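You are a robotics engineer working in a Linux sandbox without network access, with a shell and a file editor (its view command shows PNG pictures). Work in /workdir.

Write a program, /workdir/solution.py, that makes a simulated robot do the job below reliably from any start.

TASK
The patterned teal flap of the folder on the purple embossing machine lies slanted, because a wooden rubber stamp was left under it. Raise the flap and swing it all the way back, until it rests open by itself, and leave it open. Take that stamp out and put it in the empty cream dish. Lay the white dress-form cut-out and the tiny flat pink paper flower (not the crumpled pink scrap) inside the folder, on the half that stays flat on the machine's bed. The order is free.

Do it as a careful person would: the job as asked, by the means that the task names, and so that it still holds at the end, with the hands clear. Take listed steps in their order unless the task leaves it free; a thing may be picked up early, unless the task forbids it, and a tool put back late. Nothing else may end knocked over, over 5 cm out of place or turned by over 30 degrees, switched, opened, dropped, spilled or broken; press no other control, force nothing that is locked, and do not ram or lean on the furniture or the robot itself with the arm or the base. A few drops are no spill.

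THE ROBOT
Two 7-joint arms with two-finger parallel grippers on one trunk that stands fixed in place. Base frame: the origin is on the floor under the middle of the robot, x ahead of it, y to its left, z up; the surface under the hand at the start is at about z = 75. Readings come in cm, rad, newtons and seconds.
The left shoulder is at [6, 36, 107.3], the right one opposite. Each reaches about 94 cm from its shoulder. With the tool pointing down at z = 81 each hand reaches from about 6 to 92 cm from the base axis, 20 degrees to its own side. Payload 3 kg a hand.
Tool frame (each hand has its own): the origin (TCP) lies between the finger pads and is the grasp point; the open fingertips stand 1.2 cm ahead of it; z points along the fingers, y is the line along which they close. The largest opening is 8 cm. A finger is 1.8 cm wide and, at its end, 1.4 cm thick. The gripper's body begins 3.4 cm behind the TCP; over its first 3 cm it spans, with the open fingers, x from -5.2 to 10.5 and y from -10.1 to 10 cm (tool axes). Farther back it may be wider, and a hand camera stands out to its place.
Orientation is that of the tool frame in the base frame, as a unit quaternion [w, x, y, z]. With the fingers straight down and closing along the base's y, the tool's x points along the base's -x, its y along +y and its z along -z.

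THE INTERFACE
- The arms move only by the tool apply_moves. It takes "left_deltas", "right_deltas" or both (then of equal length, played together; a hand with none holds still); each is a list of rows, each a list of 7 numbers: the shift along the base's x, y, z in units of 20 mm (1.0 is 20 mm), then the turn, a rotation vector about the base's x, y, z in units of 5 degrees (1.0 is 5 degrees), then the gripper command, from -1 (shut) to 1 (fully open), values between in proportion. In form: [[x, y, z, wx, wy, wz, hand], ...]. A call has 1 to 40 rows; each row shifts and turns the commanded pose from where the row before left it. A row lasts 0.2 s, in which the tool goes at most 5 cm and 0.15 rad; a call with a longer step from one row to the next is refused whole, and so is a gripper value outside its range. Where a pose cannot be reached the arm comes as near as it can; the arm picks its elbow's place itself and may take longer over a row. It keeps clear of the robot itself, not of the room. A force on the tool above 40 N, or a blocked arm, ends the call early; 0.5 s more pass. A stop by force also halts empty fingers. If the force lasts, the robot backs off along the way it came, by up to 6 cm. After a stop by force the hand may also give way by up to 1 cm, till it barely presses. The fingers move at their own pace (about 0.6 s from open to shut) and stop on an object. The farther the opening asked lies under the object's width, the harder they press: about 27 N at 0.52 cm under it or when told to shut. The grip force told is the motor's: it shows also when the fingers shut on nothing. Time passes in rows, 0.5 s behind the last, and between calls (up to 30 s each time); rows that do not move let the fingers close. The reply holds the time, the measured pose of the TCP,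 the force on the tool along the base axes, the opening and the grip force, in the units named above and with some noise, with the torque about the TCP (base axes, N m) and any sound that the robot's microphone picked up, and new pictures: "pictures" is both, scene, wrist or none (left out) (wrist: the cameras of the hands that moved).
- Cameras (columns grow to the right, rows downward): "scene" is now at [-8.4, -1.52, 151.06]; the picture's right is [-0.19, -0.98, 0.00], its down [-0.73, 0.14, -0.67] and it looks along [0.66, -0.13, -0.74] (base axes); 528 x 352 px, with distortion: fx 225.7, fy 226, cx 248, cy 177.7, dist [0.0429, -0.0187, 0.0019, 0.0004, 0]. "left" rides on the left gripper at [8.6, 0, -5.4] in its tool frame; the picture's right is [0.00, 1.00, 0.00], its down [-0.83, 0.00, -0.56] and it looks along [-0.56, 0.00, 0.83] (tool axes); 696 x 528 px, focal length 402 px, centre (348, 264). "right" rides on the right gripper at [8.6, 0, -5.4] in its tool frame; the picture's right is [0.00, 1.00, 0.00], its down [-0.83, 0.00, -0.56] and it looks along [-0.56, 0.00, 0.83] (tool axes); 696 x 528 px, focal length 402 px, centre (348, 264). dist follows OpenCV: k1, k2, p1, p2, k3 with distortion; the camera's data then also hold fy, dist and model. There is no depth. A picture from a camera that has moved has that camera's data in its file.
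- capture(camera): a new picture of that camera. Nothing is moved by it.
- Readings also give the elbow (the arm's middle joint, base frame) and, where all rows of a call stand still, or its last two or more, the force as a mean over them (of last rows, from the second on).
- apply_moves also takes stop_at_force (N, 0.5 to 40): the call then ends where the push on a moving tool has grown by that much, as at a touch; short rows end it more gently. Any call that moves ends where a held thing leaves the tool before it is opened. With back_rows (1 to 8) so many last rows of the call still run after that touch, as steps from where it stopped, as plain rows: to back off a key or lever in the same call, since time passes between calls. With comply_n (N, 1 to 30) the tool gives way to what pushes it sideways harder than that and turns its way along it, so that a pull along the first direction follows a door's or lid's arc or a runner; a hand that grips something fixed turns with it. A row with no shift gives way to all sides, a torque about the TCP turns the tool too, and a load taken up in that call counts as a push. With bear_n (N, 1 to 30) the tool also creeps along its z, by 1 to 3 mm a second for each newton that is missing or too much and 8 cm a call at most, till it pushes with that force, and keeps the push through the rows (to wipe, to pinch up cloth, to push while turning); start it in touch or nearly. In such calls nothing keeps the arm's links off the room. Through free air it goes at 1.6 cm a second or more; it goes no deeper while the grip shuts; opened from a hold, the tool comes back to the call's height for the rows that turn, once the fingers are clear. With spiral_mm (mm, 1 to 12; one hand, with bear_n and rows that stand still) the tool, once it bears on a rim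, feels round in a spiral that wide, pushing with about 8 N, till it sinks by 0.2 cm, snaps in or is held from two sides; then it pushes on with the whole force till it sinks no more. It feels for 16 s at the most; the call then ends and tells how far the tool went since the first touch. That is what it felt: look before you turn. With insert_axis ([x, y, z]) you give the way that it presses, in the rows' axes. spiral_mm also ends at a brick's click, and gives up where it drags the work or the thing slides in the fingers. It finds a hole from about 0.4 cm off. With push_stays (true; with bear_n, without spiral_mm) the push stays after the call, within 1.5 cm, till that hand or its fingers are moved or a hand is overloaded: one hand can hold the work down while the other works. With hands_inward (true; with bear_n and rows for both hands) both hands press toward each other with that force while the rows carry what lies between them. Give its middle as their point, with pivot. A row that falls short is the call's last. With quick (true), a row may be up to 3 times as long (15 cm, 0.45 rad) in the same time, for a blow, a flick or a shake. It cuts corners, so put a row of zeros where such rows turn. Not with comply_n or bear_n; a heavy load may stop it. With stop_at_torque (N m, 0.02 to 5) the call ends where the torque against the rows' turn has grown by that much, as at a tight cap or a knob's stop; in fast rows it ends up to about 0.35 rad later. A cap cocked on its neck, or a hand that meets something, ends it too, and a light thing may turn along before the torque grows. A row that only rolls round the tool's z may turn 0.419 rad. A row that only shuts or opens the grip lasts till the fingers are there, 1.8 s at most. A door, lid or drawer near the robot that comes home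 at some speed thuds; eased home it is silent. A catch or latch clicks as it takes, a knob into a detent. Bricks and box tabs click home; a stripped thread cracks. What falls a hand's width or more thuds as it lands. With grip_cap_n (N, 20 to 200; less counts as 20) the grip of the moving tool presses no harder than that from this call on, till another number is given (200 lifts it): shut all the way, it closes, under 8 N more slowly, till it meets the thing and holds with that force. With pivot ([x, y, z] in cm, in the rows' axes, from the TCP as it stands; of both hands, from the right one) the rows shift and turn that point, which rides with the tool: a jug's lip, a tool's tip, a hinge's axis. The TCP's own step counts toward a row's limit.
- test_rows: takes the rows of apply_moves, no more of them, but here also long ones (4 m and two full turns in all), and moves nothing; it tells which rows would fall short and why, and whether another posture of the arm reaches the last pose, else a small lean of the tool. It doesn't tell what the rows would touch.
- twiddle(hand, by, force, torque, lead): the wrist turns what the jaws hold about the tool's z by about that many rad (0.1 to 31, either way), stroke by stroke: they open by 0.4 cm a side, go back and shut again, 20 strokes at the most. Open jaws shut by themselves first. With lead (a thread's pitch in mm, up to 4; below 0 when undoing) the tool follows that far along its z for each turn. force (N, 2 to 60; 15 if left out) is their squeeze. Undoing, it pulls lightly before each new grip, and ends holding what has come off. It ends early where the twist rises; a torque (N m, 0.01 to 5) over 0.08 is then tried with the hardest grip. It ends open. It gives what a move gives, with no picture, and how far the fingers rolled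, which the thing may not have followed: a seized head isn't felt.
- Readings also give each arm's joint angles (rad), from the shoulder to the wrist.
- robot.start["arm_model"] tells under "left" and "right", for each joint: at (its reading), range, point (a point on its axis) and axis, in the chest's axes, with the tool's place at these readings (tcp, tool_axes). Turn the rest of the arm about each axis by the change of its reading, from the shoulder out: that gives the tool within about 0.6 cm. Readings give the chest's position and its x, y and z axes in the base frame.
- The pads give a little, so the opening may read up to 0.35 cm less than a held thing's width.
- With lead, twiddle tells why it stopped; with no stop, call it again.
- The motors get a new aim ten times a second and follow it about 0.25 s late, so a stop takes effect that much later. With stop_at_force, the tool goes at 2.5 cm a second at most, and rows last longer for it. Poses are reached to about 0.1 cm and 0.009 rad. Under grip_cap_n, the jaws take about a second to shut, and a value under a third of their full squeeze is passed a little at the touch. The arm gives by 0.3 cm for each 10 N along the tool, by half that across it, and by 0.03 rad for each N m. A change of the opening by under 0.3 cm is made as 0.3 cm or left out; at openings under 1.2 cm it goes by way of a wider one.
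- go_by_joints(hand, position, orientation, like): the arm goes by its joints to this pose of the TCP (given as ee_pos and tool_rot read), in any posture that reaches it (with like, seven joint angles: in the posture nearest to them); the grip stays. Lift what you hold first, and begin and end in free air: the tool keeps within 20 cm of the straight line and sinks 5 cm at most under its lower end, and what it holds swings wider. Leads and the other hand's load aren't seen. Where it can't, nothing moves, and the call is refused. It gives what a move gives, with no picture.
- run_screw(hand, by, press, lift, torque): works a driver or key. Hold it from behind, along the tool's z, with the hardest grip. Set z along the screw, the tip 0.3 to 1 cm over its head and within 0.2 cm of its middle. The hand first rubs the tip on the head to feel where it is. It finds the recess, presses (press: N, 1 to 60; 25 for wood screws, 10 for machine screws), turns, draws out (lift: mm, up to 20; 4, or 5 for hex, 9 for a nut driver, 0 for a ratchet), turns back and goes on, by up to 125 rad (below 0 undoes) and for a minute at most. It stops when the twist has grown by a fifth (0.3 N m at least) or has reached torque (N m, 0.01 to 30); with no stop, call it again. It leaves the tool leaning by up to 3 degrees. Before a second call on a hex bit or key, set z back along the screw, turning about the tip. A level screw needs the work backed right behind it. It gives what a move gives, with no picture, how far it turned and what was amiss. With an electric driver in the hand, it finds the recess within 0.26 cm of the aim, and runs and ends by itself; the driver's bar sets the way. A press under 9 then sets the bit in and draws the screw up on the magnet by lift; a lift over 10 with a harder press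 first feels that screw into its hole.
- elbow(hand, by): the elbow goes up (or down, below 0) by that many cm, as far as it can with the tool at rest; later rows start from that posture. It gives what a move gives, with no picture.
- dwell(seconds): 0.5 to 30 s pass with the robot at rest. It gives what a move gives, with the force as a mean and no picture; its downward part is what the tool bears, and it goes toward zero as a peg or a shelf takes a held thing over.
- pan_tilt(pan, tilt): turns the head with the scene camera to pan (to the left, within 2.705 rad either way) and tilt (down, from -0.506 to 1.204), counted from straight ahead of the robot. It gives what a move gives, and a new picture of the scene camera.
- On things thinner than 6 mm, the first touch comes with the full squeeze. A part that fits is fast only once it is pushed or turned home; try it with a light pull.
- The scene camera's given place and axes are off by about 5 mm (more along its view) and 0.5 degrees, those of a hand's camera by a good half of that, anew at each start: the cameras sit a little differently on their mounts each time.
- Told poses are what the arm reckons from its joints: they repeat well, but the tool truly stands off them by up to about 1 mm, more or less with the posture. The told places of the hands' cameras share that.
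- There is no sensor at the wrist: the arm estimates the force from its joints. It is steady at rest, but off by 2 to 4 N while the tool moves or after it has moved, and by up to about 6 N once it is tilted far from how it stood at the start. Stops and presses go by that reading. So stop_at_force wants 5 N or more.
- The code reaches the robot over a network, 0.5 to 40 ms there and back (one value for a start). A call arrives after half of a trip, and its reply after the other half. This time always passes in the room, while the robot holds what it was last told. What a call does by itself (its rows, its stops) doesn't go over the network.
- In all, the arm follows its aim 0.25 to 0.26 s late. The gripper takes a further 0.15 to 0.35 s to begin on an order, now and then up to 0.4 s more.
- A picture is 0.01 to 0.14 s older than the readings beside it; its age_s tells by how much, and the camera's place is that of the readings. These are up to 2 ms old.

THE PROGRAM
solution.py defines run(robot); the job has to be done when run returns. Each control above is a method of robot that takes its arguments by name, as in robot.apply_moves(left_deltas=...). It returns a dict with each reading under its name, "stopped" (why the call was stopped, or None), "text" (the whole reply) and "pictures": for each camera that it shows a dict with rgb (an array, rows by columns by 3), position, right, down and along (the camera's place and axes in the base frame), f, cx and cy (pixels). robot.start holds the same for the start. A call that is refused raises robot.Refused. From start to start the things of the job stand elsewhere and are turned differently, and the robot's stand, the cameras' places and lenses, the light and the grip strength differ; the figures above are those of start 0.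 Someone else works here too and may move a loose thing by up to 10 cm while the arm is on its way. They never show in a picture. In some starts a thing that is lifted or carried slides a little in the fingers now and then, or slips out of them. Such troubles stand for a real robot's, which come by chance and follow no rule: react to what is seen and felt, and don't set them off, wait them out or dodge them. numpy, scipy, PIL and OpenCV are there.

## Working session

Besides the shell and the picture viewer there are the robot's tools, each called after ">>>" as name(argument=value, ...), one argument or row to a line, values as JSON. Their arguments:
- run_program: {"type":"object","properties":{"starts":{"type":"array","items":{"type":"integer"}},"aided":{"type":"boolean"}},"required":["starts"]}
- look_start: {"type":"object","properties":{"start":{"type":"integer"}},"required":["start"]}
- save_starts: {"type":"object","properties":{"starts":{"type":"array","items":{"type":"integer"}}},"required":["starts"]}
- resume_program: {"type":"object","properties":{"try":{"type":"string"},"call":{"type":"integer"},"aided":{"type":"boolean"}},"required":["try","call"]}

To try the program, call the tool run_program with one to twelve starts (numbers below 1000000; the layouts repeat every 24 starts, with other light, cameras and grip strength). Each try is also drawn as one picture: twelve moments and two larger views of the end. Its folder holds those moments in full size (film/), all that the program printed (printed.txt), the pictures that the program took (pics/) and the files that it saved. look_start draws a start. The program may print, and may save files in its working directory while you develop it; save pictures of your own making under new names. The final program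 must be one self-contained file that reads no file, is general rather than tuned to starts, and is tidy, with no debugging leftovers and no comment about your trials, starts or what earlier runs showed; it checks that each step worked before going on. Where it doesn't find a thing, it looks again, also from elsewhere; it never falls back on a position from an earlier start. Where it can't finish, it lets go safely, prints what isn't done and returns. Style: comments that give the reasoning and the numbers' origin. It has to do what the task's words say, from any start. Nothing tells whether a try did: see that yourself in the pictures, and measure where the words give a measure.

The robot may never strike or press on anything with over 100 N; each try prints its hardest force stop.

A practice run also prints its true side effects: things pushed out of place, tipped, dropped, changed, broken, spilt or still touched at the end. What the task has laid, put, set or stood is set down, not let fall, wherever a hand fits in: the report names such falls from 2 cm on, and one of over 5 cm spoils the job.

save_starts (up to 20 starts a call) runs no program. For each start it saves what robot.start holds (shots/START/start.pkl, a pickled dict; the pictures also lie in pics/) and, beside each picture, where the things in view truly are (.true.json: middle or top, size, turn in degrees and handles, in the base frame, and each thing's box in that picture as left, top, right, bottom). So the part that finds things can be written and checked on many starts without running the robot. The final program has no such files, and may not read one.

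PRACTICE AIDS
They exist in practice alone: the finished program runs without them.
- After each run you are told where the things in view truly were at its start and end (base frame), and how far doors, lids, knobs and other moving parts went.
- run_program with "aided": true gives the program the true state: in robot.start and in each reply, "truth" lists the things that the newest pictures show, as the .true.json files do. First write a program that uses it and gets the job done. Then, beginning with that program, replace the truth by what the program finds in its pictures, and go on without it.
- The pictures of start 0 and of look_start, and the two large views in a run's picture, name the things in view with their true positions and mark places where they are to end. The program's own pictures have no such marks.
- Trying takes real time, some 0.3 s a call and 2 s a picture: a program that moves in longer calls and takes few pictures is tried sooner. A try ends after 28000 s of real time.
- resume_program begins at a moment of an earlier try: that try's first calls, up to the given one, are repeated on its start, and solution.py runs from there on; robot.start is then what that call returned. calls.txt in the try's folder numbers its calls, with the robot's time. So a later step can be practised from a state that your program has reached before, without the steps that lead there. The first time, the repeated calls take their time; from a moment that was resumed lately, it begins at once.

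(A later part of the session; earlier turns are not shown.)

```bash
cd /workdir; cat build.sh; wc -l src/*.py; cat src/1_head.py src/2_arms.py
```

```text
cd /workdir/src
cat 1_head.py 2_arms.py 3_eyes.py 4_plan.py 5_job.py > ../solution.py
[ "$1" = dev ] && cat 9_dev.py >> ../solution.py
python3 -m py_compile ../solution.py && wc -l ../solution.py
  115 src/1_head.py
  184 src/2_arms.py
  301 src/3_eyes.py
   30 src/3_truth.py
  223 src/4_plan.py
  281 src/5_job.py
   89 src/5_job_aided.py
   63 src/9_dev.py
 1286 total
"""Open the embossing folder, put the stamp in the dish, lay the dress form and the flower inside.

The flap's hinge has enough friction to hold it near upright, and fully open the flap can overhang
the dish. So the flap is first stood upright, then the stamp is moved, then the flap is eased down
to its stop, and last the two paper things are laid on the flat half.

Lengths are in cm, angles in degrees. A hand's pose is [x, y, z, yaw, tilt_x, tilt_y]: fingers
down and closing along y, turned by yaw about the vertical, then tilted by that rotation vector.
"""
import itertools
from collections import Counter
from dataclasses import dataclass, replace

import cv2
import numpy as np
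from scipy import ndimage, optimize
from scipy.spatial import cKDTree
from scipy.spatial.transform import Rotation

HANDS = ("right", "left")
UP = np.array([0.0, 0.0, 1.0])

# The arm, from robot.start["arm_model"]: upper arm and forearm span 71.9 cm at most (1 cm is
# kept in reserve); the wrist lies 20.7 cm behind the TCP and 8.8 cm off the tool's axis.
ARM_SPAN, WRIST_BACK, WRIST_OFF = 70.9, 20.7, 8.8
TIP = 1.2                       # the fingertips stand this far ahead of the TCP
OPEN = 8.0                      # largest opening
TOUCH = 6.0                     # N; just over the error of the force reading

# Sizes of the things, measured by triangulation in the hand cameras' pictures.
TABLE = 75.0
PLATFORM = TABLE + 2.6          # the machine's white base
BED = TABLE + 3.9               # top of the folder's flat half
HINGE = BED + 0.1
FLAP_HALF, FLAP_WIDTH = 7.75, 13.0      # half its length along the hinge; hinge to free edge
FLAP_UPRIGHT, FLAP_OPEN = 101.0, 150.0  # friction holds it from 76 to 104; its stop is at 150
DISH_RADIUS, DISH_RIM = 4.5, TABLE + 3.1
# The machine as boxes (along the hinge, across it to the left, height) from the hinge's middle.
MACHINE_BOXES = (
    ((-10.0, 32.5), (-16.2, 3.0), (TABLE, PLATFORM)),       # platform
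    ((-8.8, 9.0), (-14.2, 1.0), (TABLE, BED)),              # bed with the flat half
    ((8.3, 17.0), (-16.8, 3.6), (TABLE, TABLE + 12.7)),     # roller housing
    ((10.5, 14.5), (-25.0, -16.8), (TABLE + 7, TABLE + 17)),  # crank
)


class GiveUp(Exception):
    """A step cannot be done; the message says which."""


def turn_z(angle):
    c, s = np.cos(np.radians(angle)), np.sin(np.radians(angle))
    return np.array([[c, -s, 0.0], [s, c, 0.0], [0.0, 0.0, 1.0]])


def wrap(angle, period=360.0):
    return (angle + period / 2) % period - period / 2


def make_pose(point, yaw=0.0, lean=0.0, side=0.0):
    """A pose whose fingers lean away from the hand's camera by `lean`, and toward the tool's y by `side`."""
    return np.array([*point, yaw, *(turn_z(yaw) @ [side, -lean, 0.0])[:2]])


def axes_of(pose):
    tilt = Rotation.from_rotvec([pose[4], pose[5], 0.0], degrees=True).as_matrix()
    return tilt @ turn_z(pose[3]) @ np.diag([-1.0, 1.0, -1.0])


def shifted(pose, shift):
    return pose + np.array([*shift, 0.0, 0.0, 0.0])


def at_height(pose, z):
    return shifted(pose, (0.0, 0.0, z - pose[2]))


def steps_along(path, step, turn):
    """The poses of a path, cut into steps of at most `step` cm and `turn` degrees."""
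    poses = [path[0]]
    for a, b in zip(path, path[1:]):
        angle = abs(b[3] - a[3]) + np.linalg.norm(b[4:] - a[4:])
        n = max(1, int(np.ceil(max(np.linalg.norm(b[:3] - a[:3]) / step, angle / turn))))
        poses += [a + (b - a) * k / n for k in range(1, n + 1)]
    return poses


@dataclass
class Machine:
    """Where the middle of the hinge is, which way it runs, and how far the flap is open."""
    x: float
    y: float
    yaw: float
    flap: float

    def to_base(self, points):
        return np.asarray(points, float) @ turn_z(self.yaw).T + [self.x, self.y, 0.0]

    def to_local(self, points):
        return (np.asarray(points, float) - [self.x, self.y, 0.0]) @ turn_z(self.yaw)

    def on_flap(self, along, radius, angle=None):
        angle = np.radians(self.flap if angle is None else angle)
        return self.to_base([along, -radius * np.cos(angle), HINGE + radius * np.sin(angle)])


@dataclass
class Thing:
    """A loose thing: the middle of its foot, the heading of its length, and its size as it lies."""
    name: str
    foot: np.ndarray
    yaw: float
    size: tuple


# ---------------------------------------------------------------- moving the arms

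class Arms:
    """Moves the hands through poses and keeps the newest readings."""

    def __init__(self, robot):
        self.robot = robot
        self.readings = robot.start
        self.opening = {hand: OPEN for hand in HANDS}
        chest = np.array(robot.start["chest position"])
        self.shoulder = {hand: chest + robot.start["arm_model"][hand]["point"][0] for hand in HANDS}

    def pose(self, hand):
        w, x, y, z = self.readings[hand + "_tool_rot"]
        return self.pose_with(hand, self.readings[hand + "_ee_pos"], Rotation.from_quat([x, y, z, w]).as_matrix())

    def pose_with(self, hand, point, axes):
        tilt = Rotation.align_vectors([axes[:, 2]], [-UP])[0]
        closing = tilt.inv().apply(axes[:, 1])
        yaw = self.unwound(hand, np.degrees(np.arctan2(-closing[0], closing[1])))
        return np.array([*point, yaw, *tilt.as_rotvec(degrees=True)[:2]])

    def width(self, hand):
        return self.readings[hand + "_grip_width"]

    @staticmethod
    def unwound(hand, yaw):
        """The last joint turns from -209 to 119 degrees, mirrored between the arms: this is yaw
        counted the way round that the joint can go."""
        middle = 70.0 if hand == "right" else -70.0
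        return middle + wrap(yaw - middle)

    def wrist(self, hand, pose):
        along = axes_of(pose)[:, 2]
        behind = pose[:3] - WRIST_BACK * along
        out = behind - self.shoulder[hand]
        out -= (out @ along) * along
        return behind - WRIST_OFF * out / np.linalg.norm(out)

    def reaches(self, hand, pose):
        arm = self.wrist(hand, pose) - self.shoulder[hand]
        twist = (pose[3] - np.degrees(np.arctan2(arm[1], arm[0]))) * (1 if hand == "right" else -1)
        return 30.0 < np.linalg.norm(arm) < ARM_SPAN and -95.0 < twist < 185.0

    def move(self, hand, path, step=3.0, **options):
        """Goes through the poses at `step` cm a row. Returns why it stopped early, or None."""
        poses = steps_along([self.pose(hand), *path], step, turn=7.0)
        rows = []
        for a, b in zip(poses, poses[1:]):
            turn = Rotation.from_matrix(axes_of(b) @ axes_of(a).T).as_rotvec(degrees=True)
            rows.append([*(b[:3] - a[:3]) / 2.0, *turn / 5.0])
        for first in range(0, len(rows), 40):
            if self._send(hand, rows[first:first + 40], **options):
                break
        return self.readings["stopped"]

    def grip(self, hand, opening, **options):
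        self.opening[hand] = float(np.clip(opening, 0.0, OPEN))
        self._send(hand, [[0.0] * 6] * 3, **options)

    def _send(self, hand, rows, **options):
        command = self.opening[hand] / 4.0 - 1.0
        rows = [[float(v) for v in row] + [command] for row in rows]
        self.readings = self.robot.apply_moves(**{hand + "_deltas": rows}, **options)
        return self.readings["stopped"]


# ---------------------------------------------------------------- keeping clear

def box_skin(x, y, z, spacing=0.8):
    """Points on the faces of a box."""
    ticks = [np.linspace(low, high, int(np.ceil((high - low) / spacing)) + 1) for low, high in (x, y, z)]
    grid = np.stack(np.meshgrid(*ticks, indexing="ij"), -1)
    skin = np.ones(grid.shape[:3], bool)
    skin[1:-1, 1:-1, 1:-1] = False
    return grid[skin]


def box_distance(points, box):
    low, high = np.array(box).T
    over = np.maximum(low - points, points - high)
    return np.linalg.norm(np.maximum(over, 0.0), axis=-1) + np.minimum(over.max(-1), 0.0)


def finger_boxes(opening):
    """Pad and shank of each finger, in the tool's axes."""
    parts = (((0.0, 1.4), (-0.9, TIP)), ((0.4, 2.6), (-3.4, -0.9)))
    return [((-0.95, 0.95), tuple(sorted(side * (opening / 2 + y) for y in ys)), z)
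            for side in (-1, 1) for ys, z in parts]


# The gripper in its own axes, within the given bounds, as the other hand's camera shows it.
GRIPPER = np.vstack([box_skin(*box) for box in (
    ((-2.2, 2.2), (-10.1, 10.1), (-6.0, -3.4)),     # body, slim near the fingers
    ((-3.1, 3.1), (-10.3, 10.3), (-10.5, -6.0)),
    ((-4.5, 4.5), (-4.5, 4.5), (-17.0, -10.5)),     # flange
    ((-5.2, -2.8), (-1.6, 1.6), (-8.3, -3.4)),      # box on its back
    ((7.0, 10.6), (-1.6, 1.6), (-8.0, -3.4)),       # camera
    ((3.1, 7.0), (-1.0, 1.0), (-9.5, -5.5)),        # camera bracket
)])
WRIST_RADIUS = 7.0


class Room:
    """What a hand has to keep clear of: table, machine, flap, dish and whatever else stands about."""

    def __init__(self, arms):
        self.arms = arms
        self.machine = None
        self.dish = None
        self.clutter = cKDTree(np.zeros((0, 3)))

    def set_clutter(self, points, stamp):
        """Keeps the raised points that are not of the machine, the dish or the stamp, as columns."""
        unknown = self.distance(points, self.machine, skip=("table", "clutter")) > 1.5
        unknown &= box_distance(self.machine.to_local(points)[:, :2], MACHINE_BOXES[0][:2]) > 1.5
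        unknown &= np.linalg.norm(points[:, :2] - self.dish, axis=1) > DISH_RADIUS + 1.5
        if stamp:
            unknown &= np.linalg.norm(points[:, :2] - stamp.foot[:2], axis=1) > stamp.size[0] / 2 + 2.0
        tops = np.unique(np.round(points[unknown] * 2) / 2, axis=0)
        columns = np.vstack([tops - drop * UP for drop in range(10)])
        self.clutter = cKDTree(columns[columns[:, 2] >= TABLE])

    def distance(self, points, machine, skip=()):
        local = machine.to_local(points)
        gaps = [box_distance(local, box) for box in MACHINE_BOXES[2 if "bed" in skip else 0:]]
        if "table" not in skip:
            gaps.append(points[:, 2] - TABLE)
        if "flap" not in skip:
            c, s = np.cos(np.radians(machine.flap)), np.sin(np.radians(machine.flap))
            in_flap = (local - HINGE * UP) @ np.array([[1, 0, 0], [0, -c, s], [0, s, c]]).T
            gaps.append(box_distance(in_flap, ((-FLAP_HALF, FLAP_HALF), (0, FLAP_WIDTH), (-0.1, 0.1))))
            gaps.append(box_distance(in_flap, ((-1.7, 1.7), (0, FLAP_WIDTH + 0.9), (-0.1, 0.2))))
        if self.dish is not None and "dish" not in skip:
            out, over = np.linalg.norm(points[:, :2] - self.dish, axis=1) - DISH_RADIUS, points[:, 2] - DISH_RIM
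            gaps.append(np.hypot(np.maximum(out, 0), np.maximum(over, 0)) + np.minimum(np.maximum(out, over), 0))
        gaps = np.min(gaps, axis=0)
        if "clutter" not in skip:
            # Plain or clear parts show no edges. So clutter counts 1 cm larger than seen, and up to
            # 2 cm beside it and 6 cm over the table the gap counts as barely enough.
            low = points[:, 2] < TABLE + 13.0
            seen = self.clutter.query(points[low], distance_upper_bound=4.0)[0] - 1.0
            beside = self.clutter.query(points[low] * (1, 1, 0) + TABLE * UP, distance_upper_bound=5.0)[0] - 2.0
            doubt = np.maximum(np.maximum(beside, points[low, 2] - TABLE - 6.0), 0.75)
            gaps[low] = np.min([gaps[low], seen, doubt], axis=0)
        return gaps

    def in_dish(self, thing):
        return self.dish is not None and np.linalg.norm(thing.foot[:2] - self.dish) < DISH_RADIUS - 2.5

    def clearance(self, hand, path, opening, load=None, touch=(), machine=None, enough=0.0):
        """The least gap between hand and room along the path (-inf if out of reach). `load` holds
        points of a carried thing in the tool's axes; `touch` names what fingers and load may meet.
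        It ends early once the gap is under `enough`."""
        machine = machine or self.machine
        poses = steps_along(path, step=2.0, turn=10.0)
        if not all(self.arms.reaches(hand, pose) for pose in poses):
            return -np.inf
        fingers = np.vstack([box_skin(*box) for box in finger_boxes(opening)] + ([] if load is None else [load]))
        least = np.inf
        for pose in poses[::-1]:
            axes = axes_of(pose)
            least = min(least,
                        self.distance(GRIPPER @ axes.T + pose[:3], machine).min(),
                        self.distance(fingers @ axes.T + pose[:3], machine, touch).min(),
                        self.distance(self.arms.wrist(hand, pose)[None], machine)[0] - WRIST_RADIUS)
            if least < enough:
                break
        return least


def best_option(options, clearance, wanted=1.5, least=0.7):
    """The best of (cost, option) pairs, where each cm of clearance missing to `wanted` costs 40.
    `least` covers the error of what is seen and the spacing of the hand's points."""
    best, best_cost = None, np.inf
    for cost, option in sorted(options, key=lambda pair: pair[0]):
        if cost >= best_cost:
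            break
        gap = clearance(option, least)
        if gap >= least and cost + 40 * max(0.0, wanted - gap) < best_cost:
            best, best_cost = option, cost + 40 * max(0.0, wanted - gap)
    return best
```

```bash
cd /workdir; cat src/3_eyes.py
```

```text
# ---------------------------------------------------------------- seeing

class View:
    """A picture of a hand's camera as log brightness and two log colour ratios, which shadows
    hardly change. The fingers' grey shanks give the white balance."""

    def __init__(self, picture, pose, opening, load=None):
        self.pose = pose
        self.position = np.array(picture["position"], float)
        self.axes = np.array([picture[name] for name in ("right", "down", "along")])
        self.focal, self.centre = picture["f"], np.array([picture["cx"], picture["cy"]])
        self.burnt = picture["rgb"][..., 1] > 250
        logs = np.log(cv2.GaussianBlur(picture["rgb"].astype(np.float32), (0, 0), 0.8) + 3.0)
        self.colours = np.dstack([logs[..., 1], logs[..., 0] - logs[..., 1], logs[..., 2] - logs[..., 1]])

        def seen(points):
            return self.project(points @ axes_of(pose).T + pose[:3])

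        shanks = seen(np.array([[0.95, side * (opening / 2 + 1.3), -1.65] for side in (-1, 1)])).astype(int)
        patches = [self.colours[v - 12:v + 12, u - 12:u + 12, 1:].reshape(-1, 2) for u, v in shanks]
        self.colours[..., 1:] -= np.median(np.vstack(patches), axis=0)
        own = np.zeros(self.burnt.shape, np.uint8)
        for points in [box_skin(*box, 9.0) for box in finger_boxes(opening)] + ([] if load is None else [load]):
            cv2.fillConvexPoly(own, cv2.convexHull(seen(points).astype(np.int32)), 1)
        self.free = cv2.dilate(own, np.ones((21, 21), np.uint8)) == 0

    def project(self, points):
        ahead = (points - self.position) @ self.axes.T
        return self.centre + self.focal * ahead[..., :2] / np.maximum(ahead[..., 2:], 0.5)

    def ray(self, pixel):
        ray = np.array([*(pixel - self.centre) / self.focal, 1.0]) @ self.axes
        return ray / np.linalg.norm(ray)

    def on_level(self, point, z):
        """Where the line of sight through the point is at height z."""
        ray = point - self.position
        return self.position + ray * (z - self.position[2]) / ray[..., 2:]

    def mount_error(self):
        """How far the camera is from its told place, in the tool's axes. Each wide-open finger shows
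        a "<" where its black pad meets the grey shank, and the corner's place on the tool is known."""
        axes = axes_of(self.pose)
        across, targets = [], []
        for side in (1, -1):
            grey = self.colours[:, ::side, 0]
            fall = np.clip(np.roll(grey, 2, 1) - np.roll(grey, -2, 1), -0.6, 0.6)
            mark = cv2.polylines(np.zeros((101, 101), np.float32), [np.array([[73, 1], [50, 50], [71, 85]])], False, 1.0)
            fit = cv2.filter2D(fall, -1, mark)[398:478, 75:155]     # 40 px, or 0.8 cm, round its usual place
            v, u = np.add(np.unravel_index(fit.argmax(), fit.shape), (398, 75))
            ray = self.ray(np.array([u if side == 1 else grey.shape[1] - 1 - u, v])) @ axes
            across.append(np.eye(3) - np.outer(ray, ray))
            targets.append(across[-1] @ [0.8, -4.9 * side, -0.47])
        return np.linalg.solve(sum(across), sum(targets)) - (self.position - self.pose[:3]) @ axes

    def sample(self, points, pixel):
        """The colours at a map of points that lie `pixel` cm apart, and which of them are seen."""
        where = self.project(points).astype(np.float32)
        blur = 0.4 * pixel * self.focal / np.linalg.norm(points.mean((0, 1)) - self.position)
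        colours = cv2.remap(cv2.GaussianBlur(self.colours, (0, 0), blur), where, None, cv2.INTER_LINEAR,
                            borderMode=cv2.BORDER_REPLICATE)
        return colours, cv2.remap(self.free.astype(np.float32), where, None, cv2.INTER_NEAREST)

    def teal(self):
        """From -1 (not teal) to 1; the folder's red-to-green ratio is -0.18, that of grey 0.02. Glare
        tells nothing, and nor does the purple housing, whose blue shows through the flap."""
        vote = np.clip((-0.06 - self.colours[..., 1]) / 0.05, -1.0, 1.0)
        return np.where(self.burnt | (self.colours[..., 2] > 0.08), np.maximum(vote, 0.0), vote) * self.free


def folder_sheets(machine):
    """The corners of the flat half and of the flap."""
    return [np.array([machine.on_flap(side * FLAP_HALF, radius, angle) for side, radius in
                      ((-1, 0.0), (1, 0.0), (1, FLAP_WIDTH), (-1, FLAP_WIDTH))]) for angle in (0.0, machine.flap)]


def fit_machine(views, guess, fixed):
    """Lays the folder's two sheets over what is teal in the views; if `fixed`, only the flap may
    move. Returns the machine, and the share of the sheets that is teal less the share that is not."""
    votes = [cv2.resize(view.teal(), None, fx=0.5, fy=0.5, interpolation=cv2.INTER_AREA) for view in views]

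    def covers(machine):
        for view, vote in zip(views, votes):
            cover = np.zeros(vote.shape, np.uint8)
            for sheet in folder_sheets(machine):
                cv2.fillConvexPoly(cover, np.round((view.project(sheet) - 0.5) * 8).astype(np.int32), 1, shift=4)
            yield vote[cover > 0]

    def misfit(values):
        return -sum(inside.sum() for inside in covers(Machine(*values)))

    def refined(values, spread):
        simplex = values + spread * np.vstack([np.zeros(4), np.diag([2.0, 2.0, 4.0, 12.0])])
        return optimize.minimize(misfit, values, method="Nelder-Mead",
                                 options=dict(initial_simplex=simplex, xatol=0.05, fatol=5.0)).x

    place = guess.x, guess.y, guess.yaw
    if fixed:
        fits = [(*place, flap) for flap in np.arange(0.0, 160.0)]
    else:
        fits = [refined(refined(np.array([*place, flap]), 1.0), 0.3) for flap in (20.0, 60.0, 100.0, 150.0)]
    machine = Machine(*min(fits, key=misfit))
    inside = np.concatenate(list(covers(machine)))
    return machine, inside.sum() / (np.abs(inside).sum() + 1000.0)


@dataclass
class Looks:
    """The outline of a thing's top round the point where it is held, the turn after which that
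    repeats, its size, and its two colour ratios."""
    outline: np.ndarray
    period: float
    size: tuple
    colour: tuple


def rosette(radius, petals=0.0):
    angles = np.radians(np.arange(0, 360, 6))
    return (radius + petals * np.cos(5 * angles))[:, None] * np.column_stack([np.cos(angles), np.sin(angles)])


# One side of the dress form, from its foot over hips, waist and bust to its neck.
FORM_SIDE = np.array([(-4.7, 1.03), (-4.55, 1.03), (-4.3, 0.45), (-3.7, 0.28), (-2.55, 0.25), (-2.5, 1.05),
                      (-2.35, 1.33), (-1.8, 1.43), (-1.0, 1.3), (0.2, 0.85), (0.7, 0.87), (1.5, 1.25), (2.05, 1.3),
                      (2.35, 1.13), (2.45, 0.38), (2.9, 0.2), (3.2, 0.3), (3.5, 0.22), (3.65, 0.05)])
LOOKS = {
    "form": Looks(np.vstack([FORM_SIDE, FORM_SIDE[::-1] * (1, -1)]), 360, (8.4, 2.4, 0.3), (0.02, -0.03)),
    "flower": Looks(rosette(0.92, 0.1), 72, (2.0, 2.0, 0.5), (0.26, 0.06)),
    "stamp": Looks(np.array([(1, 1), (-1, 1), (-1, -1), (1, -1)]) * (2.85, 1.55), 180, (5.8, 3.2, 2.6), (0.14, -0.29)),
    "dish": Looks(rosette(DISH_RADIUS), 6, (9.0, 9.0, DISH_RIM - TABLE), (0.07, -0.06)),
}


def level_map(middle, reach, pixel):
    ticks = np.arange(-round(reach / pixel), round(reach / pixel) + 1) * pixel
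    return middle + np.dstack([*np.meshgrid(ticks, ticks), np.zeros((len(ticks),) * 2)])


def slopes(image):
    """The gradient as complex numbers; a colour ratio's step counts three times that of brightness."""
    image = cv2.GaussianBlur(image * np.float32([1, 3, 3]) if image.ndim == 3 else image, (0, 0), 0.8)
    return cv2.Scharr(image, -1, 1, 0, scale=1 / 16) + 1j * cv2.Scharr(image, -1, 0, 1, scale=1 / 16)


def stencil(outline, pixel):
    """Weights that average over an outline's inside, and along its rim. Squaring the rim's slope
    doubles its angle, so that bright on dark and dark on bright count alike."""
    half = int(np.abs(outline).max() / pixel) + 4
    fine = np.zeros((8 * half + 4,) * 2, np.float32)
    cv2.fillPoly(fine, [np.round(outline / pixel * 4 + 4 * half + 1.5).astype(np.int32)], 1.0)
    inside = cv2.resize(fine, None, fx=0.25, fy=0.25, interpolation=cv2.INTER_AREA)
    rim = slopes(inside) ** 2
    return inside / inside.sum(), rim / np.abs(rim).sum()


def match(view, colour, outlines, points, pixel, allowed, count):
    """The places in a level map where sharp edges run all round one of the outlines (by yaw) and
    the colour inside is right: (fit, point, yaw), best first. A true thing fits by 0.35 to 0.65."""
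    colours, seen = view.sample(points, pixel)
    squares = slopes(colours) ** 2      # the division lets all steps over about 0.15 count alike
    edges = seen * squares.sum(-1) / (cv2.dilate(np.abs(squares).sum(-1), np.ones((5, 5))) + 0.15 ** 2)
    alike = seen * np.exp(-((colours[..., 1:] - np.float32(colour)) ** 2).sum(-1) / (2 * 0.11 ** 2))

    def mean(image, weights):
        return cv2.filter2D(image, -1, weights, borderType=cv2.BORDER_CONSTANT)

    stencils = {yaw: stencil(outline, pixel) for yaw, outline in outlines.items()}
    fits = np.array([(mean(edges.real, rim.real) + mean(edges.imag, rim.imag)) / np.maximum(mean(seen, np.abs(rim)), 0.7)
                     * np.sqrt(np.clip(mean(alike, inside) / np.maximum(mean(seen, inside), 0.5), 0, 1))
                     for inside, rim in stencils.values()])
    best = fits.max(0)
    best *= allowed & (best == ndimage.maximum_filter(best * allowed, 9))
    found = []
    for v, u in zip(*np.unravel_index(np.argsort(-best, axis=None)[:count], best.shape)):
        # Chance fits lack a side or two: the geometric mean over eight sectors of the rim shows that.
        yaw = list(stencils)[fits[:, v, u].argmax()]
        rim = stencils[yaw][1]
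        half = len(rim) // 2
        edge, shown = (np.pad(image, half)[v:v + len(rim), u:u + len(rim)] for image in (edges, seen))
        down, right = np.mgrid[-half:half + 1, -half:half + 1]
        sector = ((np.degrees(np.arctan2(down, right)) - yaw + 22.5) % 360 // 45).astype(int).ravel()
        weight = np.bincount(sector, (shown * np.abs(rim)).ravel()) + 1e-9
        support = np.maximum(np.bincount(sector, (edge * rim.conj()).real.ravel()) / weight, 0.02)
        evenness = np.exp(np.average(np.log(support), weights=weight)) / np.average(support, weights=weight)
        found.append((best[v, u] * evenness, points[v, u], yaw))
    return sorted(found, key=lambda fit: -fit[0])


def sightings(view, name, middle, reach, allowed):
    """The best fits of a thing whose top is level with `middle`: on a coarse map, then on a fine one."""
    looks = LOOKS[name]

    def turned(yaws):
        return {yaw: looks.outline @ turn_z(yaw)[:2, :2].T for yaw in yaws}

    points = level_map(middle, reach, 0.2)
    coarse = match(view, looks.colour, turned(range(0, looks.period, 12)), points, 0.2, allowed(points), 12)
    for _, point, yaw in [fit for fit in coarse[:3] if fit[0] > 0.1]:
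        outlines = turned([0] if name == "dish" else range(yaw - 12, yaw + 13, 2))
        slack = 0.6
        if name == "stamp":     # its sides are of the top's colour, so its outline takes them in
            slack = 1.5
            for turn, top in outlines.items():
                foot = view.on_level(point + np.column_stack([top, [-looks.size[2]] * 4]), point[2]) - point
                outlines[turn] = cv2.convexHull(np.float32([*top, *foot[:, :2]]))[:, 0]
        near = level_map(point, looks.size[0] / 2 + 3.0, 0.08)
        yield match(view, looks.colour, outlines, near, 0.08, np.linalg.norm(near - point, axis=-1) < slack, 1)[0]


def raised_points(first, second, middle, reach):
    """Points that stand over the table: where the two views' edges agree at a height of 1 to
    10 cm, and clearly better than on the table or the floor."""
    pixel = 0.15
    points = level_map(middle, reach, pixel)
    colours, seen = first.sample(points, pixel)
    mine = slopes(colours)

    def common(a, b):
        return cv2.GaussianBlur((a * b.conj()).real.sum(-1), (0, 0), 3.5)

    levels = np.array([0.0, *np.arange(TABLE, TABLE + 10.1, 0.25)])
    strength, agreement = common(mine, mine) + 0.06 ** 2, []
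    for z in levels:
        colours, also_seen = second.sample(first.on_level(points, z), pixel)
        theirs = slopes(colours)
        agreement.append(also_seen * common(mine, theirs) / np.sqrt(strength * (common(theirs, theirs) + 0.06 ** 2)))
        if z == TABLE:
            seen = cv2.erode(seen * also_seen, np.ones((9, 9)))
    agreement = np.array(agreement)
    height, best = levels[agreement.argmax(0)], agreement.max(0)
    sure = (seen > 0) & (best > 0.75) & (best > agreement[:3].max(0) + 0.25) & (height >= TABLE + 1.0)
    sure = ndimage.binary_opening(sure, np.ones((3, 3))) & ((np.abs(mine) ** 2).sum(-1) > strength)
    return first.on_level(points[sure], height[sure][:, None])


class Eyes:
    """Takes pictures with the hands and finds things in them."""

    SURE = 0.3      # chance fits stay under this

    def __init__(self, robot, arms, room):
        self.robot, self.arms, self.room = robot, arms, room
        self.mount_errors = {hand: [] for hand in HANDS}
        self.first_views = [self.view(hand, robot.start["pictures"][hand]) for hand in HANDS]

    def view(self, hand, picture, load=None):
        view = View(picture, self.arms.pose(hand), self.arms.width(hand), load)
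        if self.arms.width(hand) > OPEN - 0.1:
            self.mount_errors[hand].append(view.mount_error())
        if self.mount_errors[hand]:
            view.position += axes_of(view.pose) @ np.median(self.mount_errors[hand], axis=0)
        return view

    def look(self, hand, load=None):
        return self.view(hand, self.robot.capture(camera=hand)["pictures"][hand], load)

    @staticmethod
    def rough_machine(views):
        """A first guess from the largest teal patch, if it has at least a fifth of the folder's area."""
        best, best_area = None, 40.0
        for view in views:
            _, _, stats, middles = cv2.connectedComponentsWithStats((view.teal() > 0.5).astype(np.uint8))
            for count, pixel in zip(stats[1:, cv2.CC_STAT_AREA], middles[1:]):
                ray = view.ray(pixel)
                if ray[2] < -0.4:
                    point = view.on_level(view.position + ray, BED + 2.0)
                    area = count * ((point - view.position) @ view.axes[2] / view.focal) ** 2
                    if area > best_area:
                        best, best_area = Machine(point[0], point[1] + FLAP_WIDTH / 2, 0.0, 20.0), area
        return best

    def supports(self, name):
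        """What the thing may lie on: its height, the middle and reach of the search, and where it is."""
        machine, dish = self.room.machine, self.room.dish

        def within(k):
            return lambda points: box_distance(machine.to_local(points)[..., :2], MACHINE_BOXES[k][:2]) < 0

        def in_dish(points):
            return np.linalg.norm(points[..., :2] - dish, axis=-1) < DISH_RADIUS

        on_platform, on_bed = within(0), within(1)
        desk, bed = machine.to_base([-14.0, -6.0, 0.0])[:2], machine.to_base([0.0, -6.5, 0.0])[:2]
        if name == "dish":
            return [(TABLE, desk, 32.0, lambda points: ~on_platform(points))]
        return [(TABLE, desk, 32.0, lambda points: ~on_platform(points) & ~in_dish(points)),
                (TABLE + (1.2 if name == "stamp" else 0.7), dish, 9.0, in_dish),
                (PLATFORM, bed, 15.0, lambda points: on_platform(points) & ~on_bed(points)),
                (BED, bed, 15.0, on_bed)]

    def find(self, name, views):
        """The thing where it fits best, on any support and in any of the views; or None."""
        size = LOOKS[name].size
        best, best_fit = None, self.SURE
        for view, (level, middle, reach, allowed) in itertools.product(views, self.supports(name)):
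            for fit, top, yaw in sightings(view, name, np.array([*middle, level + size[2]]), reach, allowed):
                if fit > best_fit:
                    best, best_fit = Thing(name, top - size[2] * UP, yaw, size), fit
        return best
```

```bash
cd /workdir; cat src/4_plan.py
```

```text
# ---------------------------------------------------------------- planning

@dataclass
class Grasp:
    hand: str
    pose: np.ndarray
    lean: float
    turn: float             # of the hand from the held thing
    width: float            # of the thing between the pads
    opening: float          # on the way down
    load: np.ndarray        # points of the held thing, in the tool's axes
    foot: np.ndarray        # the middle of its foot, likewise
    thing: Thing


class Planner:
    """Chooses hands, postures and routes that are in reach and clear of the room."""

    HOVER = 7.0             # from this height over its grasp a thing is in the middle of the picture
    FLAP_GAP = 4.5          # the opening that takes in the flap's edge, allowing for 6 degrees of error

    def __init__(self, arms, room):
        self.arms, self.room = arms, room

    def route(self, hand, start, goal):
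        """For the empty hand: up, across and down. 88 cm clears the small things on the desk; higher
        routes, or ones drawn back toward the robot, are for passing the raised flap."""
        options = []
        for height, back in itertools.product((88.0, 93.0, 98.0, 103.0), (0.0, 4.0, 10.0)):
            vias = [at_height(shifted(pose, (-back, 0, 0)), max(height, pose[2])) for pose in (start, goal)]
            options.append((height + 2 * back, [start, *vias, goal]))
        opening = self.arms.opening[hand]

        def clearance(path, enough):
            # The two ends were checked when they were chosen, and may be meant to be tight.
            inner = [pose for pose in steps_along(path, 2.0, 10.0)
                     if min(np.linalg.norm(pose[:3] - end[:3]) for end in (start, goal)) > 2.5]
            return self.room.clearance(hand, inner, opening, enough=enough) if inner else np.inf

        path = best_option(options, clearance, wanted=2.0, least=0.5)
        return path and path[1:]

    def swing(self, goal_angle):
        """A hand and its poses to lead the flap's free edge, loosely between the fingers, to an angle.
        The fingers may stand askew to the flap by 32 degrees, which keeps the wide gripper off the
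        desk at both ends of the arc, and lets the hand tilt toward its own shoulder for reach."""
        machine = self.room.machine
        # Under a low flap there is room for a finger only if the hand comes in a little over its plane.
        first = max(machine.flap, min(machine.flap + 5.0, 20.0))
        angles = np.linspace(first, goal_angle, int(abs(goal_angle - first) / 5) + 2)
        options = []
        for hand, along, low, high, bias in itertools.product(HANDS, (-3.0, -4.5, -6.0), (2, 8, 15, 22),
                                                              (8, 15, 22, 29), range(-30, 31, 10)):
            leans = np.interp(np.abs(angles - 90), (15, 60), (high, low))
            sides = np.clip(90 - angles + bias, -max(35.0, angles.max() - 120), max(40.0, 60 - angles.min()))
            askew = np.abs(sides - (90 - angles))
            if askew.max() <= 32:
                options.append((low + 0.6 * high + 0.5 * abs(bias) + 5 * abs(along), (hand, along, leans, sides, askew)))

        def poses(hand, along, leans, sides, _):
            def pose(k, radius):
                turn = Rotation.from_euler("ZXY", [machine.yaw, sides[k], -leans[k]], degrees=True).as_matrix()
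                return self.arms.pose_with(hand, machine.on_flap(along, radius, angles[k]),
                                           turn @ np.diag([-1.0, 1.0, -1.0]))
            inside, outside = FLAP_WIDTH - 0.9, FLAP_WIDTH + 3.8
            return pose(0, outside), [pose(k, inside) for k in range(len(angles))], pose(-1, outside)

        def clearance(option, enough):
            before, arc, after = poses(*option)
            legs = [([before, arc[0]], angles[0]), ([arc[-1], after], angles[-1])]
            legs += [([pose], angle) for pose, angle in zip(arc, angles)]
            least = np.inf
            for path, angle in legs:
                least = min(least, self.room.clearance(option[0], path, self.FLAP_GAP, touch=("flap",), enough=enough,
                                                       machine=replace(machine, flap=angle)))
                if least < enough:
                    break
            return least

        option = best_option(options, clearance, wanted=1.2)
        return option and (option[0], *poses(*option), option[4])

    def grasp_at(self, hand, thing, turn, askew, lean, side):
        """The hand is turned by `turn` + `askew` from the thing; closing, the pads square it up. Flat
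        things are pinched with the fingertips on their support. The stamp is held by its top 1.1 cm,
        since fingers at its ends do not fit under the dish's rim."""
        length, breadth, height = thing.size
        depth = 1.1 if thing.name == "stamp" else height
        width = length if thing.name == "stamp" and turn % 180 else breadth
        yaw = self.arms.unwound(hand, thing.yaw + turn + askew)
        pose = make_pose(thing.foot, yaw, lean, side)
        pose[:3] += (height - depth) * UP - TIP * axes_of(pose)[:, 2]
        square = axes_of(make_pose(thing.foot, yaw, lean))
        foot = TIP * UP - (height - depth) * UP @ square
        body = box_skin((-length / 2, length / 2), (-breadth / 2, breadth / 2), (0.0, height))
        opening = min(OPEN, width + 2.4 + abs(askew) / 25)
        return Grasp(hand, pose, lean, turn, width, opening, foot + body @ turn_z(thing.yaw + askew).T @ square, foot, thing)

    def grasps(self, thing):
        """All ways to take the thing, with their costs. The hand leans about the line along which it
        closes, so that the pads stay flat on the thing's sides. To keep the wide gripper off the
        flap, the housing or clutter, it may also stand askew, and for the stamp tilt sideways."""
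        if thing.name == "stamp":
            ways = [(90, 0, 3)] + [(0, askew, abs(askew)) for askew in (0, -15, 15, -30, 30)]
            leans, lean_cost, sides = range(-30, 31, 5), 0.5, (0, -4, 4, -8, 8, -15, 15)
        else:
            ways = ([(0, askew, 0.3 * abs(askew)) for askew in (0, -20, 20, -40, 40)] if thing.name == "form"
                    else [(turn, 0, 0) for turn in range(0, 180, 15)])
            leans, lean_cost, sides = (0, -6, 6, -12, 12, -18, 18, -24, 24), 5.0, (0,)
        for hand, (turn, askew, cost), flip, lean, side in itertools.product(HANDS, ways, (0, 180), leans, sides):
            grasp = self.grasp_at(hand, thing, turn + flip, askew, lean, side)
            if self.arms.reaches(hand, grasp.pose):
                yield cost + lean_cost * abs(lean) + side ** 2 / 8 + 0.04 * abs(grasp.pose[3]), grasp

    def grasp_clearance(self, grasp, enough):
        """The fingertips may meet the thing's support, but not a step of the machine beside it."""
        pads = np.vstack([box_skin(*box) for box in finger_boxes(grasp.opening)[::2]])
        local = self.room.machine.to_local(pads @ axes_of(grasp.pose).T + grasp.pose[:3])
        if min(box_distance(local, box).min() for box in MACHINE_BOXES[:2]) < -0.45:
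            return -np.inf
        at_dish = np.linalg.norm(grasp.thing.foot[:2] - self.room.dish) < DISH_RADIUS + 1.0
        return self.room.clearance(grasp.hand, [shifted(grasp.pose, self.HOVER * UP), grasp.pose], grasp.opening,
                                   touch=("table", "bed", "dish")[:2 + int(at_dish)], enough=enough)

    def put_pose(self, grasp, foot, yaw, tip=(0.0, 0.0)):
        """The hand's pose with the thing's foot at `foot`, the hand at `yaw`, the thing tipped by `tip`."""
        pose = make_pose(foot, self.arms.unwound(grasp.hand, yaw), grasp.lean)
        pose[4:] += tip
        pose[:3] = foot - axes_of(pose) @ grasp.foot
        return pose

    def tips(self, hand, foot, amounts):
        """Extra tilts that lean the fingers away from the shoulder, which lengthens the reach."""
        out = foot - self.arms.shoulder[hand]
        return [(amount, amount * np.array([out[1], -out[0]]) / np.hypot(out[0], out[1])) for amount in amounts]

    def dish_puts(self, grasp):
        """The stamp's corners rest on the dish's wall, 1.2 cm over the table."""
        foot = np.array([*self.room.dish, TABLE + 1.2])
        for yaw, (amount, tip) in itertools.product(range(-180, 180, 15), self.tips(grasp.hand, foot, (0, 5, 10, 15))):
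            pose = self.put_pose(grasp, foot, yaw, tip)
            tips = np.vstack([box_skin(*box) for box in finger_boxes(grasp.width + 0.8)]) @ axes_of(pose).T + pose[:3]
            over_wall = np.linalg.norm(tips[:, :2] - foot[:2], axis=1) > DISH_RADIUS - 1.0
            pose[2] += max(0.0, DISH_RIM + 0.15 - tips[over_wall, 2].min())
            yield 3 * amount + 0.05 * abs(pose[3] - grasp.pose[3]), pose

    def folder_puts(self, grasp, taken):
        """Places in the near part of the flat half, where the reach is shortest: the form lengthwise,
        the flower beside it, each 1.4 cm or more inside the edges and off the points in `taken`.
        The stamp comes here only to be gripped anew: crosswise, far from the flap and the housing."""
        machine, name = self.room.machine, grasp.thing.name
        if name == "flower":
            spots = [(a, b, 2 * np.hypot(a + 4, b + 4.3)) for a in (-4.0, -1.0, 2.0) for b in (-3.3, -4.3, -6.6, -9.8)]
            yaws = range(-180, 180, 30)
        else:
            spots = [(-1.3, -9.3, 0), (-1.3, -6.6, 10), (-1.3, -4.2, 20)] if name == "form" else [(-3.0, -9.6, 0)]
            yaws = [machine.yaw + grasp.turn + turn for turn in ((0, 180) if name == "form" else (90, -90))]
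        for (a, b, cost), yaw in itertools.product(spots, yaws):
            foot = machine.to_base([a, b, BED])
            for amount, tip in self.tips(grasp.hand, foot, (0, 3, 6, 9, 12, 16, 20)):
                pose = self.put_pose(grasp, foot, yaw, tip)
                if len(taken):
                    pads = [box_skin(*box) for box in finger_boxes(grasp.width + 1.0)[::2]]
                    points = np.vstack([grasp.load, *pads]) @ axes_of(pose).T + pose[:3]
                    if np.linalg.norm(points[:, None, :2] - taken[None, :, :2], axis=-1).min() < 0.6:
                        continue
                yield cost + 3 * amount + 0.05 * abs(pose[3] - grasp.pose[3]), pose

    def carry(self, grasp, start, put):
        """A low way to a point over `put`, so that what slips falls only a little: the load passes
        1.2 cm over the bed, and round the front of the flap and the dish where it has to."""
        machine = self.room.machine
        options = []
        for rise, front in itertools.product((1.2, 3.0, 6.0, 17.0), (None, -12.0, -15.0, -18.0, -22.0)):
            ends = []
            for pose in (start, put):
                lowest = (grasp.load @ axes_of(pose).T)[:, 2].min()
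                ends.append(at_height(pose, max(pose[2], BED + rise - lowest)))
            vias = [] if front is None else [
                shifted(end, turn_z(machine.yaw) @ [min(0.0, front - machine.to_local(end[:3])[0]), 0, 0]) for end in ends]
            options.append((6 * rise + (0 if front is None else -front), [ends[0], *vias, ends[1]]))
        return best_option(options, lambda path, enough: self.room.clearance(
            grasp.hand, path, grasp.width, grasp.load, enough=enough), wanted=1.15)

    def put(self, grasp, start, goal, taken):
        """The cost, the pose and the way to set the held thing down in the "dish" or "folder"; or None."""
        options = self.dish_puts(grasp) if goal == "dish" else self.folder_puts(grasp, taken)
        options = [(cost, (cost, pose)) for cost, pose in options if self.arms.reaches(grasp.hand, pose)]

        def clearance(option, enough):
            return self.room.clearance(grasp.hand, [shifted(option[1], 5 * UP), option[1]], grasp.width + 1.0,
                                       touch=("table", "bed", "dish"), enough=enough)

        for _ in range(4):
            option = best_option(options, clearance)
            if option is None:
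                break
            path = self.carry(grasp, start, option[1])
            if path:
                return (*option, path)
            options = [other for other in options if other[1] is not option]
        return None

    def fetch(self, thing, goal, taken):
        """The cheapest clear grasp from which the thing can also be set down; or None."""
        best, best_cost = None, np.inf
        tried = Counter()
        for cost, grasp in sorted(self.grasps(thing), key=lambda pair: pair[0]):
            if cost >= best_cost:
                break
            kind = grasp.hand, grasp.turn, grasp.lean      # these decide how it can be set down
            if tried[kind] >= 2:
                continue
            gap = self.grasp_clearance(grasp, 0.5)
            cost += 40 * max(0.0, 1.2 - gap)
            if gap >= 0.5 and cost < best_cost:
                tried[kind] += 1
                put = self.put(grasp, grasp.pose, goal, taken)
                if put and cost + put[0] < best_cost:
                    best, best_cost = grasp, cost + put[0]
        return best
```

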